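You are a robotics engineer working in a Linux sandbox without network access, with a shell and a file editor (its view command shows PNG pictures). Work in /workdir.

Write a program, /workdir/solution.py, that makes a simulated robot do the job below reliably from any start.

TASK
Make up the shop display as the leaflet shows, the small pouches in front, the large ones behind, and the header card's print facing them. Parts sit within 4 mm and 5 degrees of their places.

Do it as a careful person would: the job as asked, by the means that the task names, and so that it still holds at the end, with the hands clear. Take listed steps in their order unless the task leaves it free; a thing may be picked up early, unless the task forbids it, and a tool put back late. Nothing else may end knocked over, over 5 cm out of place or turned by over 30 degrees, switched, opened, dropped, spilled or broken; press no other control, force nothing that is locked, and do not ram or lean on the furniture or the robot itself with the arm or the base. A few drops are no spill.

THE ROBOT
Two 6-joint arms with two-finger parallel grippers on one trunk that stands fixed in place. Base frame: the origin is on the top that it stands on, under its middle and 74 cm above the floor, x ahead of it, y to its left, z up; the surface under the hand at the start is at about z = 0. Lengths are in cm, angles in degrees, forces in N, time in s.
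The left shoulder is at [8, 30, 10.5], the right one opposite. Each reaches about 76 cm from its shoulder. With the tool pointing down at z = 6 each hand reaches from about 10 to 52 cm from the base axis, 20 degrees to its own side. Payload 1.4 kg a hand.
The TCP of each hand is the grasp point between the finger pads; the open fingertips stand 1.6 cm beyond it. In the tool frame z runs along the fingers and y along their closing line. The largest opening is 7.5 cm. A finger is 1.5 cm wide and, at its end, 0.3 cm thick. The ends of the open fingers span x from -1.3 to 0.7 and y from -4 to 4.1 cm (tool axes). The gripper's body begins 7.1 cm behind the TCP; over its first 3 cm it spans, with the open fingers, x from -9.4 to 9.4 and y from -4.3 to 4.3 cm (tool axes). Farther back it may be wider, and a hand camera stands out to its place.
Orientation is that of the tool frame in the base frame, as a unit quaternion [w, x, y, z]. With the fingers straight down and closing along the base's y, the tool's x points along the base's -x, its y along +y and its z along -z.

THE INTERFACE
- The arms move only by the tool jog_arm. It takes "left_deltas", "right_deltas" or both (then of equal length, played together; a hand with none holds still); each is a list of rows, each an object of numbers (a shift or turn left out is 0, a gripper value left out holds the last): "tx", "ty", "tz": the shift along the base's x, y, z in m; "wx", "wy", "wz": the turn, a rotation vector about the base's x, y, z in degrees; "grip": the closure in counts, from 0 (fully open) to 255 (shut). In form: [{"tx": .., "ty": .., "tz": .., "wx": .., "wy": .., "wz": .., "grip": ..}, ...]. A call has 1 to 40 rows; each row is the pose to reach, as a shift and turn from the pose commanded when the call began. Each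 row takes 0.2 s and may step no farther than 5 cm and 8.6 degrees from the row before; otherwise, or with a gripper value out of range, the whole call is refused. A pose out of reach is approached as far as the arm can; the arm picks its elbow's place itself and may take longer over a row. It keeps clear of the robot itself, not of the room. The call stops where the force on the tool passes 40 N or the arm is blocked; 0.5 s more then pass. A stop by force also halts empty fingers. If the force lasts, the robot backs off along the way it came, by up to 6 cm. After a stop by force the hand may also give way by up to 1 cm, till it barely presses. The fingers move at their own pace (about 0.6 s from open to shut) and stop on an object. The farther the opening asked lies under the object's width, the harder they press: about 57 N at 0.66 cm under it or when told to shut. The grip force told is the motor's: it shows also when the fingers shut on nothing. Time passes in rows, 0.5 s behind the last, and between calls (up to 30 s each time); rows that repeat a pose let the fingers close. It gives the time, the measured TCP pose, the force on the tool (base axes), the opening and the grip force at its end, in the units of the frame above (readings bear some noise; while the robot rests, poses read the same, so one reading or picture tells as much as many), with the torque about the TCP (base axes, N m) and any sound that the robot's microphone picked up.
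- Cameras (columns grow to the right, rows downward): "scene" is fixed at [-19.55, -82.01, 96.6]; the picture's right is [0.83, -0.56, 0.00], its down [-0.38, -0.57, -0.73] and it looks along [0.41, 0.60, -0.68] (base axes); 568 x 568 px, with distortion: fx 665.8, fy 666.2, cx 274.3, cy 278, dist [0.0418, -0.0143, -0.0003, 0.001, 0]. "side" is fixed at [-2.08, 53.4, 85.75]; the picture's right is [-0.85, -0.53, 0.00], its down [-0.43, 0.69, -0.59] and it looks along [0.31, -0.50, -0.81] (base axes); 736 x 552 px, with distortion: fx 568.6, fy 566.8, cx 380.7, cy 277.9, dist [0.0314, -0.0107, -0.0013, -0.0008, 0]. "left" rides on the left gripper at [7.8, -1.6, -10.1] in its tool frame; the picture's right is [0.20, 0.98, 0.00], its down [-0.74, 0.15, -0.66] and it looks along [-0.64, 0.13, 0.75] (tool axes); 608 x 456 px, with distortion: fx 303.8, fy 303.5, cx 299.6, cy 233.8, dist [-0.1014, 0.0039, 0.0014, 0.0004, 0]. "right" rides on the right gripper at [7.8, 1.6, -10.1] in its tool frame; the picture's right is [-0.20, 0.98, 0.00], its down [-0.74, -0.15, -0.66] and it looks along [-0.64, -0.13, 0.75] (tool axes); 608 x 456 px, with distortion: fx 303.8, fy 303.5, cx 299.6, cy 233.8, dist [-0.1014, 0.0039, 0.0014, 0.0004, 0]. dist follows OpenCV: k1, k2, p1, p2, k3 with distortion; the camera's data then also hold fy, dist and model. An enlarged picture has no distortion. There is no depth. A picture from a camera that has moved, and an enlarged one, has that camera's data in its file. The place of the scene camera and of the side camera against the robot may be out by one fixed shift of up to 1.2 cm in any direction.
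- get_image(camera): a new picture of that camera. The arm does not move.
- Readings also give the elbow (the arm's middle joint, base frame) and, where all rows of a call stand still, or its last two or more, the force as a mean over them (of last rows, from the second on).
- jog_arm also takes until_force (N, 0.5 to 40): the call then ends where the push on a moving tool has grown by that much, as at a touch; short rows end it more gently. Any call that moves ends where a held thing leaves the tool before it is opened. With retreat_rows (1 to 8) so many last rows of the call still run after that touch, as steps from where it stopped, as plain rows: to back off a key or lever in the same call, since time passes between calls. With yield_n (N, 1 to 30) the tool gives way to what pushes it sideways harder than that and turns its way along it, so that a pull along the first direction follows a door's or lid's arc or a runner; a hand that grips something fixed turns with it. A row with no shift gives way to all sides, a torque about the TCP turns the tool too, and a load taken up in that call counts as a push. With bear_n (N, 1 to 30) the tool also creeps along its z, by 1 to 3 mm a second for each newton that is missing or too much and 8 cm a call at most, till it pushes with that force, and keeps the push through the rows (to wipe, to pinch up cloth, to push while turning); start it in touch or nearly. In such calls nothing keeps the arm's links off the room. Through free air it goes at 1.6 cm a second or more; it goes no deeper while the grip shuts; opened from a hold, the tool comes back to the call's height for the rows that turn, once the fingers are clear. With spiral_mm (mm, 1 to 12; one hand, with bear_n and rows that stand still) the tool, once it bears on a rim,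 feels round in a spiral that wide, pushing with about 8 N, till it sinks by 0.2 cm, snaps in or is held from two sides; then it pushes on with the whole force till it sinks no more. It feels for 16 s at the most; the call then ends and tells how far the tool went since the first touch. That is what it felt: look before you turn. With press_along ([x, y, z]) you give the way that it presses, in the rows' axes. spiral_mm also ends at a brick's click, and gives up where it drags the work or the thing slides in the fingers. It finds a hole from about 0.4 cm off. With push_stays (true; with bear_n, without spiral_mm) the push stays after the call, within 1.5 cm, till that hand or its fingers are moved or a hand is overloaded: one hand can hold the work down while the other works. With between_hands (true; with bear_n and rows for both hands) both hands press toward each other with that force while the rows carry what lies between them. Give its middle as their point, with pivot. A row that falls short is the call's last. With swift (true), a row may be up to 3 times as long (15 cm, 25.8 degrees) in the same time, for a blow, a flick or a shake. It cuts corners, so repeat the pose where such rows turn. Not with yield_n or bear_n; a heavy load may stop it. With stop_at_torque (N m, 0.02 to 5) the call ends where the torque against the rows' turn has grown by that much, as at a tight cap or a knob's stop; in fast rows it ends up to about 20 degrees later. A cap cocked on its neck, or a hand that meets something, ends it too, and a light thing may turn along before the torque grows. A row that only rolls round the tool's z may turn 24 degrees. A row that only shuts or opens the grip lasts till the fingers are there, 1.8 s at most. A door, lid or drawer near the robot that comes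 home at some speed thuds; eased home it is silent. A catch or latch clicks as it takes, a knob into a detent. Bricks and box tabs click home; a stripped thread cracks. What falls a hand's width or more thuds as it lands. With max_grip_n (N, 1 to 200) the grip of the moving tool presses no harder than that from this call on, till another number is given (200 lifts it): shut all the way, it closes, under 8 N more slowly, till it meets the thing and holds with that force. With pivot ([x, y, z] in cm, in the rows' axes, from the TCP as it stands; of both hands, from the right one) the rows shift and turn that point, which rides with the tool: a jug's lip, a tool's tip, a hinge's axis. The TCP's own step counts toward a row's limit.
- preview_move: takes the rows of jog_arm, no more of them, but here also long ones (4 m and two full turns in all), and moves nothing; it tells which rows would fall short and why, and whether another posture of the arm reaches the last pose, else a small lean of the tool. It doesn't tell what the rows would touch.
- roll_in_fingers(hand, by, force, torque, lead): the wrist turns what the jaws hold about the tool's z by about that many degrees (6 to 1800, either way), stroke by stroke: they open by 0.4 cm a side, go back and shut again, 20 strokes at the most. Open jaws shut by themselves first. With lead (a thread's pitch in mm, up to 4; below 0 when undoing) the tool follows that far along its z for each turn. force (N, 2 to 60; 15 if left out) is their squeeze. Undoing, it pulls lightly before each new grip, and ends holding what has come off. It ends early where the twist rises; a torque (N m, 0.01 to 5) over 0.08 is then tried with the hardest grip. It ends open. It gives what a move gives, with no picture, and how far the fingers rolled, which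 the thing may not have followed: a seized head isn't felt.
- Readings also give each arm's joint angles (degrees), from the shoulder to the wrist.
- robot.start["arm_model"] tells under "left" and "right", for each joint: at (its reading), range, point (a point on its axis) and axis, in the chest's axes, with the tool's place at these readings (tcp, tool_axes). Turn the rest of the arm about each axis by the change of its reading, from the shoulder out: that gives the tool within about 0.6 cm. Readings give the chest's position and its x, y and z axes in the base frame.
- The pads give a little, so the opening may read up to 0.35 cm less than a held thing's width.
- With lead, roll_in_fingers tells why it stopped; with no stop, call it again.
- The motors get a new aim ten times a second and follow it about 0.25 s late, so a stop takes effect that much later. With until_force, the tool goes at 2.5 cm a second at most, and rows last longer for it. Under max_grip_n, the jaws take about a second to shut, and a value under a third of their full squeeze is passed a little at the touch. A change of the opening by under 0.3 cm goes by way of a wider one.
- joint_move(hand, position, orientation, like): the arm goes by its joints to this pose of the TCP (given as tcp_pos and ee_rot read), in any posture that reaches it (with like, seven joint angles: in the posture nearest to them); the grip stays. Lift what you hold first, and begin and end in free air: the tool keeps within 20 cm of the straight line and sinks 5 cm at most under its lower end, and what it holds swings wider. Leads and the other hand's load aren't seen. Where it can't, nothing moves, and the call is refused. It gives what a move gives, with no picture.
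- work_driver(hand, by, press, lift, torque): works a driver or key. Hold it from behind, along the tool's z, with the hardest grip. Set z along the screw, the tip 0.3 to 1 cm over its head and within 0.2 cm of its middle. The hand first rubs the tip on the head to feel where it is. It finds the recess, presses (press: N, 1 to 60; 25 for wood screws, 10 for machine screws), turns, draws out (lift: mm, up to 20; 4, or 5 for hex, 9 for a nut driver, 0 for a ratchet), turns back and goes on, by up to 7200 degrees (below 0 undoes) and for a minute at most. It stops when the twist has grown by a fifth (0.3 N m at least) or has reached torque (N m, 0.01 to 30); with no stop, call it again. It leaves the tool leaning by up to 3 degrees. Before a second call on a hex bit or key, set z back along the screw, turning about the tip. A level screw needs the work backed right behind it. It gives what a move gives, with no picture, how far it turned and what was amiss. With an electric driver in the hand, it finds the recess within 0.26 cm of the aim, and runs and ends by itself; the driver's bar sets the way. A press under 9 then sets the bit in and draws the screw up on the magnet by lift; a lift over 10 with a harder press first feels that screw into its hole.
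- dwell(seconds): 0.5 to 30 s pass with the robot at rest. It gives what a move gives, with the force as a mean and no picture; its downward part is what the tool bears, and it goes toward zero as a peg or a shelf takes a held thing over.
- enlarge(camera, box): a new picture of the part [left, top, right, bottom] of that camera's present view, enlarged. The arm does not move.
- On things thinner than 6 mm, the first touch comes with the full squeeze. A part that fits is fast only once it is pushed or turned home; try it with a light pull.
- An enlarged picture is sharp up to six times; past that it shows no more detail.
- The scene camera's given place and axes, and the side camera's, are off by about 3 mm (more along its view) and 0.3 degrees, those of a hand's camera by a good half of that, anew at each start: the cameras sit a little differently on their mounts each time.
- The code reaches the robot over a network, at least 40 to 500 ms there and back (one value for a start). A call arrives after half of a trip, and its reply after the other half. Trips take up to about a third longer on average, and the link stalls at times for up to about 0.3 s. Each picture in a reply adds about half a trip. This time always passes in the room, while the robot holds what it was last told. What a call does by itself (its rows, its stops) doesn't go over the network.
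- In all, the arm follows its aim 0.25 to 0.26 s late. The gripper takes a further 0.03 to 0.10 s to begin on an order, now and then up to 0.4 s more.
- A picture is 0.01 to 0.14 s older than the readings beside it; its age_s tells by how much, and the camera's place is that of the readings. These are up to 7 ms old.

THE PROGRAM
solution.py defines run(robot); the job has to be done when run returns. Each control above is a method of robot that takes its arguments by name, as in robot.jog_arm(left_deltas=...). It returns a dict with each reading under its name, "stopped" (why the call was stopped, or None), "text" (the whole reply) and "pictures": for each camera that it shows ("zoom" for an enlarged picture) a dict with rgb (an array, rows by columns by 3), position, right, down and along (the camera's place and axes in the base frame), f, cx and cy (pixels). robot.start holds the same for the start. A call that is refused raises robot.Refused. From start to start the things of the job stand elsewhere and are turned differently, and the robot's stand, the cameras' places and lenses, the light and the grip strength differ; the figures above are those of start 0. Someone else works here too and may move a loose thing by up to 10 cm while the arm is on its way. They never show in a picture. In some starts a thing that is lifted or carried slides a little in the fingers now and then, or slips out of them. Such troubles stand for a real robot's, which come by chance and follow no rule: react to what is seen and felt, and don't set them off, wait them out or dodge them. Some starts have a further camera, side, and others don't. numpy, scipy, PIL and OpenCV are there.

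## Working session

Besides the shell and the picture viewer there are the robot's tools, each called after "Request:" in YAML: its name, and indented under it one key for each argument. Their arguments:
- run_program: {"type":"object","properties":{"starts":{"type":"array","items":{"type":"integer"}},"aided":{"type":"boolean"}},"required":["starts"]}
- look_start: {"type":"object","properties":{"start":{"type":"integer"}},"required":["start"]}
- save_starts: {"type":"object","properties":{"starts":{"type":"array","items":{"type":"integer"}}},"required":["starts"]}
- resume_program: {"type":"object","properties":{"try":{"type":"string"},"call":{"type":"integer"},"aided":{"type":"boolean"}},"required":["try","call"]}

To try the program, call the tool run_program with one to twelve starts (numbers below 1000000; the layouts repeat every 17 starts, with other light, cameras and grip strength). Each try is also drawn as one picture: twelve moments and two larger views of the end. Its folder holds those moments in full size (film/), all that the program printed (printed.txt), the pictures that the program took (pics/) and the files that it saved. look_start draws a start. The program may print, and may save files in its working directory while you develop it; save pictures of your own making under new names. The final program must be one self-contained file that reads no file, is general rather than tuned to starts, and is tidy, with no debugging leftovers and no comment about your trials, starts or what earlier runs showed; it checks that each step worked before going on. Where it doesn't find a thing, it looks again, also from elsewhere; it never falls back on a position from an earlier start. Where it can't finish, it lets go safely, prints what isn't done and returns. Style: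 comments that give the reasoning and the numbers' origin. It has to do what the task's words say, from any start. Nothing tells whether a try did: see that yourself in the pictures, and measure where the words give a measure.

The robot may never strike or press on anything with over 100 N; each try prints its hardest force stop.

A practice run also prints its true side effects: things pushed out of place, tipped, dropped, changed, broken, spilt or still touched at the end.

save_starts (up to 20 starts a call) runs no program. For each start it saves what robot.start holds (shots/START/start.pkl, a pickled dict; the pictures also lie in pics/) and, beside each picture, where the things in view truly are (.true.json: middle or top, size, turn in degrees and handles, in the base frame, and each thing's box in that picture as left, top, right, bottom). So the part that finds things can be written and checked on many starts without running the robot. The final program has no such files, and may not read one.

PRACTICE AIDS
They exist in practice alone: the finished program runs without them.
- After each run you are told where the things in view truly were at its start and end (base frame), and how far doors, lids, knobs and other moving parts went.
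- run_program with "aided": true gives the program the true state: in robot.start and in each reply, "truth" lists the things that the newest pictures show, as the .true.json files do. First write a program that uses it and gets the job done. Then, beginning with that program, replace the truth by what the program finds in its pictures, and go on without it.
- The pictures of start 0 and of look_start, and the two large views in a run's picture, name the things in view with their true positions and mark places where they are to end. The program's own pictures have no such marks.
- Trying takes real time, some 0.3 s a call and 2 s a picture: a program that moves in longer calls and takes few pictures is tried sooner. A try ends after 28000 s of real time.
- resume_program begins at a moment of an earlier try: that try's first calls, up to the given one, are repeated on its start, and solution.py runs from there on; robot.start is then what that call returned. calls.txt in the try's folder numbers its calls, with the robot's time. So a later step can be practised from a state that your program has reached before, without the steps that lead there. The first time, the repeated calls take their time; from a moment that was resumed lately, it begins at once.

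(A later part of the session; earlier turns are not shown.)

```bash
cd /workdir; ls; wc -l src/*.py
```

```text
build.py
dev
exp
pics
runs
shots
solution.py
src
start0
w
   182 src/a_base.py
   216 src/b_models.py
   243 src/c_vision.py
   241 src/d_find.py
   141 src/e_plan.py
   188 src/f_arm.py
   214 src/g_bench.py
   138 src/h_survey.py
   189 src/i_choose.py
   233 src/j_handle.py
   116 src/k_job.py
  2101 total
```

```bash
cd /workdir; cat src/a_base.py src/b_models.py
```

```text
"""Make up the shop display: dividers, pouches and header card, in the leaflet's order.

Lengths are in cm, angles in radians (DEG converts), poses are 4 x 4 matrices in the base frame.
"""
import itertools
from collections import namedtuple
from contextlib import suppress

import cv2
import numpy as np
from scipy.spatial import ConvexHull
from scipy.spatial.transform import Rotation

DEG = np.pi / 180
UP = np.array([0.0, 0.0, 1.0])
RNG = np.random.default_rng(0)


class Trouble(Exception):
    """A step didn't go as planned."""


class Surprise(Trouble):
    """Something isn't where it was thought to be, so the table has to be looked over again."""


class NoWay(Trouble):
    """No clear way was found for an arm; it hasn't moved."""


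class GiveUp(Exception):
    """Trying again hasn't helped."""


# ---------------------------------------------------------------------------------- poses

def rot(vector):
    return cv2.Rodrigues(np.asarray(vector, float))[0]


def rotvec(R):
    return Rotation.from_matrix(R[:3, :3]).as_rotvec()


def pose(R=None, p=(0, 0, 0)):
    T = np.eye(4)
    if R is not None:
        T[:3, :3] = R
    T[:3, 3] = p
    return T


def shift(x=0.0, y=0.0, z=0.0):
    return pose(p=(x, y, z))


def turn(axis, angle):
    """Turn about coordinate axis 0, 1 or 2; an array of angles gives a stack of poses."""
    c, s = np.cos(angle), np.sin(angle)
    T = np.zeros(np.shape(angle) + (4, 4))
    i, j = (axis + 1) % 3, (axis + 2) % 3
    T[..., axis, axis] = T[..., 3, 3] = 1
    T[..., i, i] = T[..., j, j] = c
    T[..., i, j], T[..., j, i] = -s, s
    return T


def shifts(points):
    """A stack of pure shifts."""
    T = np.tile(np.eye(4), np.shape(points)[:-1] + (1, 1))
    T[..., :3, 3] = points
    return T


def planar(x, y, yaw=0.0):
    return shift(x, y) @ turn(2, yaw)


def heading(T):
    return np.arctan2(T[1, 0], T[0, 0])


def flatten(T):
    return planar(T[0, 3], T[1, 3], heading(T))


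def slant(T):
    """Angle between the frame's z axis and the vertical."""
    return np.arccos(np.clip(T[2, 2], -1, 1))


def inv(T):
    return pose(T[:3, :3].T, -T[:3, :3].T @ T[:3, 3])


def apply(T, points):
    return np.asarray(points, float) @ T[:3, :3].T + T[:3, 3]


def twist(x, centre):
    """Shift by x[:3] and turn by the rotation vector x[3:] about centre."""
    R = rot(x[3:])
    return pose(R, centre + x[:3] - R @ centre)


def difference(A, B):
    """Shift and rotation vector that take pose A to pose B."""
    return np.r_[B[:3, 3] - A[:3, 3], rotvec(B[:3, :3] @ A[:3, :3].T)]


def between(A, B, step=1.0, angle=4 * DEG):
    """Poses on the straight way from A (left out) to B."""
    d = difference(A, B)
    n = int(max(norm(d[:3]) / step, norm(d[3:]) / angle)) + 1
    return [twist(d * i / n, A[:3, 3]) @ A for i in range(1, n + 1)]


def norm(v):
    return np.linalg.norm(v, axis=-1)


def unit(v):
    return v / (norm(v)[..., None] + 1e-12)


def spread(cm, degrees, frame=None):
    """Covariance of a twist from its standard deviations along and about the frame's axes."""
    root = np.diag(np.r_[np.broadcast_to(cm, 3), np.broadcast_to(degrees, 3) * DEG] + 1e-6)
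    if frame is not None:
        root = np.kron(np.eye(2), frame[:3, :3]) @ root
    return root @ root.T


# ----------------------------------------------------------------------------- kinematics
# Link lengths and ranges are those of robot.start["arm_model"]. The six angles here are base,
# shoulder, elbow, wrist pitch, wrist yaw and roll, with the same signs for both arms.

ARM_BASE = {"left": shift(6.0, 30.0, 10.5), "right": shift(6.0, -30.0, 10.5)}
LIMITS = np.array([[-148, 148], [-88, 118], [-88, 85], [-88, 88], [-88, 88], [-118, 118]]) * DEG
JOINT_AXIS = (2, 1, 1, 1, 2, 0)
SHOULDER, UPPER_ARM, FOREARM, WRIST = 2.0, 26.4, (24.5, 6.0), 7.4
JOINT_STEP = [shift(), shift(SHOULDER), shift(z=UPPER_ARM), shift(FOREARM[0], 0, FOREARM[1]),
              shift(WRIST), shift()]
TOOL_OFFSET = np.array([4.4, 0.0, 16.63])
TOOL_TURN = turn(1, np.pi / 2)


def links(base, q):
    """Frames of the six links and the tool, for one set of angles or a stack of them."""
    T, frames = base, []
    for i in range(6):
        T = T @ JOINT_STEP[i] @ turn(JOINT_AXIS[i], q[..., i])
        frames.append(T)
    return np.stack(frames + [T @ TOOL_TURN @ shift(*TOOL_OFFSET)], -3)


def forward(base, q):
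    return links(base, q)[..., 6, :, :]


def inverse(base, T):
    """Angles (elbow up) that give the tool pose T, or a stack of them; NaN if out of reach."""
    wrist = inv(base) @ T @ shift(*-TOOL_OFFSET) @ TOOL_TURN.T
    x, y, z = np.moveaxis(wrist[..., :3, 3], -1, 0)
    swing = np.arctan2(y, x)
    M = turn(2, -swing) @ wrist
    pitch, yaw = np.arctan2(-M[..., 2, 0], M[..., 0, 0]), np.arcsin(np.clip(M[..., 1, 0], -1, 1))
    N = turn(2, -yaw) @ turn(1, -pitch) @ M
    r, h = np.hypot(x, y) - SHOULDER - WRIST * np.cos(pitch), z + WRIST * np.sin(pitch)
    d, fore = np.hypot(r, h), np.hypot(*FOREARM)
    d = np.where((d > 3) & (d < UPPER_ARM + fore - 0.01), d, np.nan)
    shoulder = np.arctan2(r, h) - np.arccos((UPPER_ARM ** 2 + d * d - fore ** 2) / (2 * UPPER_ARM * d))
    slope = (np.arctan2(UPPER_ARM * np.cos(shoulder) - h, r - UPPER_ARM * np.sin(shoulder))
             + np.arctan2(FOREARM[1], FOREARM[0]))
    return np.stack([swing, shoulder, slope - shoulder, (pitch - slope + np.pi) % (2 * np.pi) - np.pi, yaw,
                     np.arctan2(N[..., 2, 1], N[..., 1, 1])], -1)


def pointing(yaw, tilt=0.0, lean=0.0):
    """Tool with the fingers down and its camera looking toward the heading yaw. tilt swings the
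    fingertips toward that heading, lean along their closing line."""
    return turn(2, yaw) @ turn(1, -tilt) @ turn(0, lean) @ turn(1, np.pi)
# ------------------------------------------------------------------- models of the things

TABLE, WOOD, WHITE, NAVY, BLUE, ORANGE, RED, GREEN, UNKNOWN, PAPER, ROOM, INK = range(12)
# How each surface differs from the grey table: log brightness, warmth, greenness (see tones).
LOOK = np.array([[0, 0, 0], [0, 0.27, 0.01], [0.3, 0.05, 0], [-0.7, -0.4, -0.05], [-0.4, -0.5, -0.14],
                 [-0.1, 0.52, -0.1], [-0.45, 0.55, -0.29], [-0.2, 0.14, 0.33], [0, 0, 0], [0.4, 0.03, 0]])


def prism(outline, axis, low, high, material=WOOD):
    """A convex outline (in the other two axes, in their order) drawn out along an axis, as
    eight bounding planes, a material and its edges."""
    n, flat = len(outline), [a for a in range(3) if a != axis]
    corners = np.zeros((2, n, 3))
    corners[:, :, flat] = outline
    corners[0, :, axis], corners[1, :, axis] = sorted((low, high))
    following = np.roll(corners, -1, 1)
    planes = np.tile([0.0, 0.0, 0.0, 1e3], (8, 1))
    normals = unit(np.cross(following[0] - corners[0], np.eye(3)[axis]))
    normals *= np.sign(((corners[0] - corners[0].mean(0)) * normals).sum(1))[:, None]
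    planes[:n] = np.c_[normals, (normals * corners[0]).sum(1)]
    planes[n, [axis, 3]], planes[n + 1, [axis, 3]] = (-1, -min(low, high)), (1, max(low, high))
    edges = np.concatenate([np.stack([corners, following], 2).reshape(-1, 2, 3), corners.swapaxes(0, 1)])
    return planes, material, edges


def block(x, y, z, material=WOOD):
    return prism([(x[0], y[0]), (x[1], y[0]), (x[1], y[1]), (x[0], y[1])], 2, *z, material)


class Solid:
    """A thing made of prisms. If its front is given, that is the material of its -y faces."""

    def __init__(self, parts, front=None):
        self.planes = np.array([part[0] for part in parts], np.float32)
        self.materials = np.array([part[1] for part in parts])
        self.edges = np.concatenate([part[2] for part in parts])
        self.low, self.high = self.edges.min((0, 1)), self.edges.max((0, 1))
        self.front = front

    def lines(self, eye):
        return self.edges

    def skin(self, step):
        """Rows of point, normal times area and material, spread over its bounding box."""
        rows = []
        for axis, side in itertools.product(range(3), (-1, 1)):
            count = np.maximum(np.rint((self.high - self.low) / step), 1)
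            count[axis] = 1
            size = (self.high - self.low) / count
            material = self.front if self.front is not None and (axis, side) == (1, -1) else self.materials[0]
            if np.delete(size, axis).min() > 2 * CARD:
                for index in np.ndindex(*count.astype(int)):
                    point = self.low + (np.add(index, 0.5) + side * np.eye(3)[axis] / 2) * size
                    rows.append([*point, *(side * np.eye(3)[axis] * size.prod() / size[axis]), material])
        return np.array(rows)

    def cast(self, eye, rays):
        """Distance (inf for a miss), material and normal where the rays first meet it."""
        normals = self.planes[..., :3].swapaxes(0, 1)
        slope = (normals.reshape(-1, 3) @ rays.T.astype(np.float32)).reshape(8, -1, len(rays))
        slope[np.abs(slope) < 1e-7] = 1e-7
        t = (self.planes[..., 3].T - normals @ eye.astype(np.float32))[..., None] / slope
        enter, leave = np.where(slope < 0, t, -1e9), np.where(slope > 0, t, 1e9).min(0)
        first = enter.max(0)
        first = np.where((first < leave) & (first > 0), first, np.inf)
        part, ray = first.argmin(0), np.arange(len(rays))
        normal, material = normals[enter[:, part, ray].argmax(0), part], self.materials[part]
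        if self.front is not None:
            material = np.where(normal[:, 1] < -0.9, self.front, material)
        return first[part, ray], material, normal


class Round:
    """A thing of stacked cones round z; the profile lists (z, radius, material from there up)."""

    def __init__(self, profile):
        self.z, self.r, self.materials = (np.array(column) for column in zip(*profile))
        self.slope = np.diff(self.r) / np.diff(self.z)
        self.low = np.array([-self.r.max(), -self.r.max(), self.z[0]])
        self.high = np.array([self.r.max(), self.r.max(), self.z[-1]])

    def lines(self, eye):
        """Its rings, and the two outlines of each cone as seen from the eye."""
        def at(i, angle):
            return np.stack(np.broadcast_arrays(self.r[i] * np.cos(angle), self.r[i] * np.sin(angle), self.z[i]), -1)

        rings = at(np.arange(len(self.z))[:, None], np.linspace(0, 2 * np.pi, 37))
        cone = np.arange(len(self.slope))
        cosine = (self.r[:-1] + self.slope * (eye[2] - self.z[:-1])) / np.hypot(eye[0], eye[1])
        cone = cone[np.abs(cosine) < 1]
        angles = np.arctan2(eye[1], eye[0]) + np.arccos(cosine[cone]) * np.array([[-1], [1]])
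        return np.concatenate([np.stack([rings[:, :-1], rings[:, 1:]], 2).reshape(-1, 2, 3),
                               np.stack([at(cone, angles), at(cone + 1, angles)], 2).reshape(-1, 2, 3)])

    def skin(self, step):
        rows = []
        for z0, z1, r0, r1, material in zip(self.z, self.z[1:], self.r, self.r[1:], self.materials):
            rings = max(round(np.hypot(z1 - z0, r1 - r0) / step), 1)
            for u in (np.arange(rings) + 0.5) / rings:
                z, r = z0 + u * (z1 - z0), r0 + u * (r1 - r0)
                count = max(round(2 * np.pi * r / step), 2)
                for angle in (np.arange(count) + len(rows) * 0.618) * 2 * np.pi / count:
                    out = np.array([np.cos(angle), np.sin(angle), 0])
                    normal = ((z1 - z0) * out + (r0 - r1) * UP) * 2 * np.pi * r / count / rings
                    rows.append([*(r * out + z * UP), *normal, material])
        return np.array(rows)

    def cast(self, eye, rays):
        k, r = self.slope[:, None], (self.r[:-1] + self.slope * (eye[2] - self.z[:-1]))[:, None]
        a = (rays[:, :2] ** 2).sum(1) - (k * rays[:, 2]) ** 2
        b = rays[:, :2] @ eye[:2] - r * k * rays[:, 2]
        with np.errstate(invalid="ignore", divide="ignore"):
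            t = (-b - np.sqrt(b * b - a * (eye[:2] @ eye[:2] - r * r))) / a
            z = eye[2] + t * rays[:, 2]
            t = np.where((z >= self.z[:-1, None]) & (z <= self.z[1:, None]) & (t > 0), t, np.inf)
        # Shading is too uneven on cloth to be foretold, so no normal is given.
        return t.min(0), self.materials[t.argmin(0)], np.zeros_like(rays)


# Sizes below were measured in close-up pictures.
# Tray frame: origin under its middle, x along it, +y toward the header's slot.
TRAY_X, TRAY_Y, TRAY_HEIGHT, WALL, FLOOR = 13.4, 10.45, 4.4, 0.6, 0.6
GUIDE_Y, CROSS_X, SLOT_Y = (-3.517, 2.817), (-6.4, 0.0, 6.4), 9.65
ROW_Y, COLUMN_X = (-6.7, -0.35, 6.0), (-9.6, -3.2, 3.2, 9.6)
CARD, DIVIDER_HEIGHT = 0.3, 3.8
# Rack frame: origin under its middle, x along the cards, +y toward the header card.
RACK_FLOOR, RACK_DEPTH, RACK_PITCH = 0.8, 1.5, 3.6
POUCH_RADIUS, POUCH_HEIGHTS = 2.2, (7.2, 9.0, 10.8)
COLOURS = {BLUE: "blue", ORANGE: "orange", RED: "red", GREEN: "green"}
LEAFLET_HALF, LEAFLET_LENGTH, LEAFLET_LEAN, LEAFLET_FOOT = 21.0, 30.3, 30 * DEG, 20.5


def make_tray():
    def lip(back, face, bottom):
        """Cross-section of a rib or wall with a lead-in chamfer on its face."""
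        return [(back, bottom), (face, bottom), (face, TRAY_HEIGHT - 0.45),
                (face - np.sign(face - back) * 0.23, TRAY_HEIGHT), (back, TRAY_HEIGHT)]

    x, y, z = TRAY_X - WALL, TRAY_Y - WALL, (0, TRAY_HEIGHT)
    parts = [block((-x, x), (-TRAY_Y, -y), z), block((-x, x), (-y, y), (0, FLOOR)),
             prism(lip(TRAY_Y, y, 0), 0, -x, x), prism(lip(SLOT_Y - 0.5, SLOT_Y - 0.2, FLOOR), 0, -x, x)]
    for end in (-1, 1):
        parts.append(block((end * x, end * TRAY_X), (-TRAY_Y, TRAY_Y), z))
        parts += [prism(lip(guide + side * 0.6, guide + side * 0.2, FLOOR), 0, end * x, end * (x - 0.6))
                  for guide in GUIDE_Y for side in (-1, 1)]
    parts.append(block((-x, x), (-TRAY_Y - 0.004, -TRAY_Y), (0.6, 3.9), WHITE))
    parts += [block((column - 2.9, column + 2.9), (-TRAY_Y - 0.008, -TRAY_Y), (1.05, 3.45), colour)
              for column, colour in zip(COLUMN_X, COLOURS)]
    return Solid(parts)


def make_divider(half, slots, slots_up, material):
    """Card frame: origin in the middle of the lower edge, x along it, z up."""
    top, root, mouth = DIVIDER_HEIGHT, DIVIDER_HEIGHT - 1.95, DIVIDER_HEIGHT - 0.44
    outlines, ends = [[(-half, 0), (half, 0), (half, root), (-half, root)]], [-half, *slots, half]
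    for a, b in zip(ends, ends[1:]):
        left = [(a, top), (a, root)] if a == -half else [(a + 0.4, top), (a + 0.19, mouth), (a + 0.19, root)]
        right = [(b, root), (b, top)] if b == half else [(b - 0.19, root), (b - 0.19, mouth), (b - 0.4, top)]
        outlines.append(left + right)
    return Solid([prism([(x, z if slots_up else top - z) for x, z in outline], 1, -CARD / 2, CARD / 2, material)
                  for outline in outlines])


def make_rack():
    parts = [block((-7.4, 7.4), (-10.2, 10.2), (0, RACK_FLOOR))]
    for y, end, side in itertools.product((np.arange(6) - 2.5) * RACK_PITCH, (-1, 1), (-1, 1)):
        parts.append(block((end * 4.7, end * 6.8), (y + side * 0.2, y + side * 0.8), (RACK_FLOOR, RACK_FLOOR + RACK_DEPTH)))
    return Solid(parts)


def make_pouch(height, colour):
    """Pouch frame: origin in the middle of its foot, z up. The white band and the gathered top
    are alike in all sizes."""
    top = [(4.14, 2.19, WHITE), (1.86, POUCH_RADIUS, colour), (1.35, 2.1, colour), (1.0, 1.84, colour),
           (0.55, 0.85, colour), (0.01, 0.9, colour), (0, 0, colour)]
    return Round([(0, 0, colour), (0.01, 1.86, colour), (0.3, 2.17, colour)]
                 + [(height - below, radius, material) for below, radius, material in top])


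def make_leaflet():
    """Leaflet frame: origin under the middle of its lower edge, x away from the reader."""
    x, z = LEAFLET_LENGTH * np.sin(LEAFLET_LEAN), LEAFLET_LENGTH * np.cos(LEAFLET_LEAN)
    return Solid([prism([(-0.3, 0.1), (0.1, 0), (x + 0.1, z), (x - 0.3, z + 0.1)], 1, -LEAFLET_HALF, LEAFLET_HALF, PAPER)])


TRAY, RACK, LEAFLET = make_tray(), make_rack(), make_leaflet()
LONG = make_divider(12.7, CROSS_X, True, WOOD)
SHORT = make_divider(9.4, (-3.167, 3.167), False, WHITE)
HEADER = Solid([block((-12.6, 12.6), (-CARD / 2, CARD / 2), (0, 16.5))], front=NAVY)
# The cards as they stand in the rack; the tall header leans back by 3 degrees.
RACKED = [(card, shift(0, (i - 2.5) * RACK_PITCH, RACK_FLOOR) @ turn(0, -3 * DEG * (card is HEADER)))
          for i, card in enumerate([SHORT] * 3 + [LONG] * 2 + [HEADER])]


# The mast between the arms, as rods (end, end, radius).
MAST = [((0, 0, 0), (0, 0, 6), 5.5), ((1, 0, 9), (-15, 0, 54), 2.4), ((-15.5, 0, 55), (-17.5, 0, 62), 3.3)]


def cast(things, eye, rays):
    """Distance, material and normal of what each ray meets first among (solid, pose) pairs."""
    distance, material = np.full(len(rays), np.inf), np.full(len(rays), TABLE)
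    normal = np.zeros_like(rays)
    for solid, T in things:
        origin, local = apply(inv(T), eye), rays @ T[:3, :3] + 1e-9
        t = (np.stack([solid.low - 0.01, solid.high + 0.01]) - origin)[:, None] / local
        near = np.flatnonzero(t.min(0).max(1) < np.minimum(t.max(0).min(1), distance))
        if len(near):
            t, m, n = solid.cast(origin, local[near])
            nearer = t < distance[near]
            hit = near[nearer]
            distance[hit], material[hit], normal[hit] = t[nearer], m[nearer], n[nearer] @ T[:3, :3].T
    return distance, material, normal


def moved(M, things):
    return [(solid, M @ T) for solid, T in things]
```

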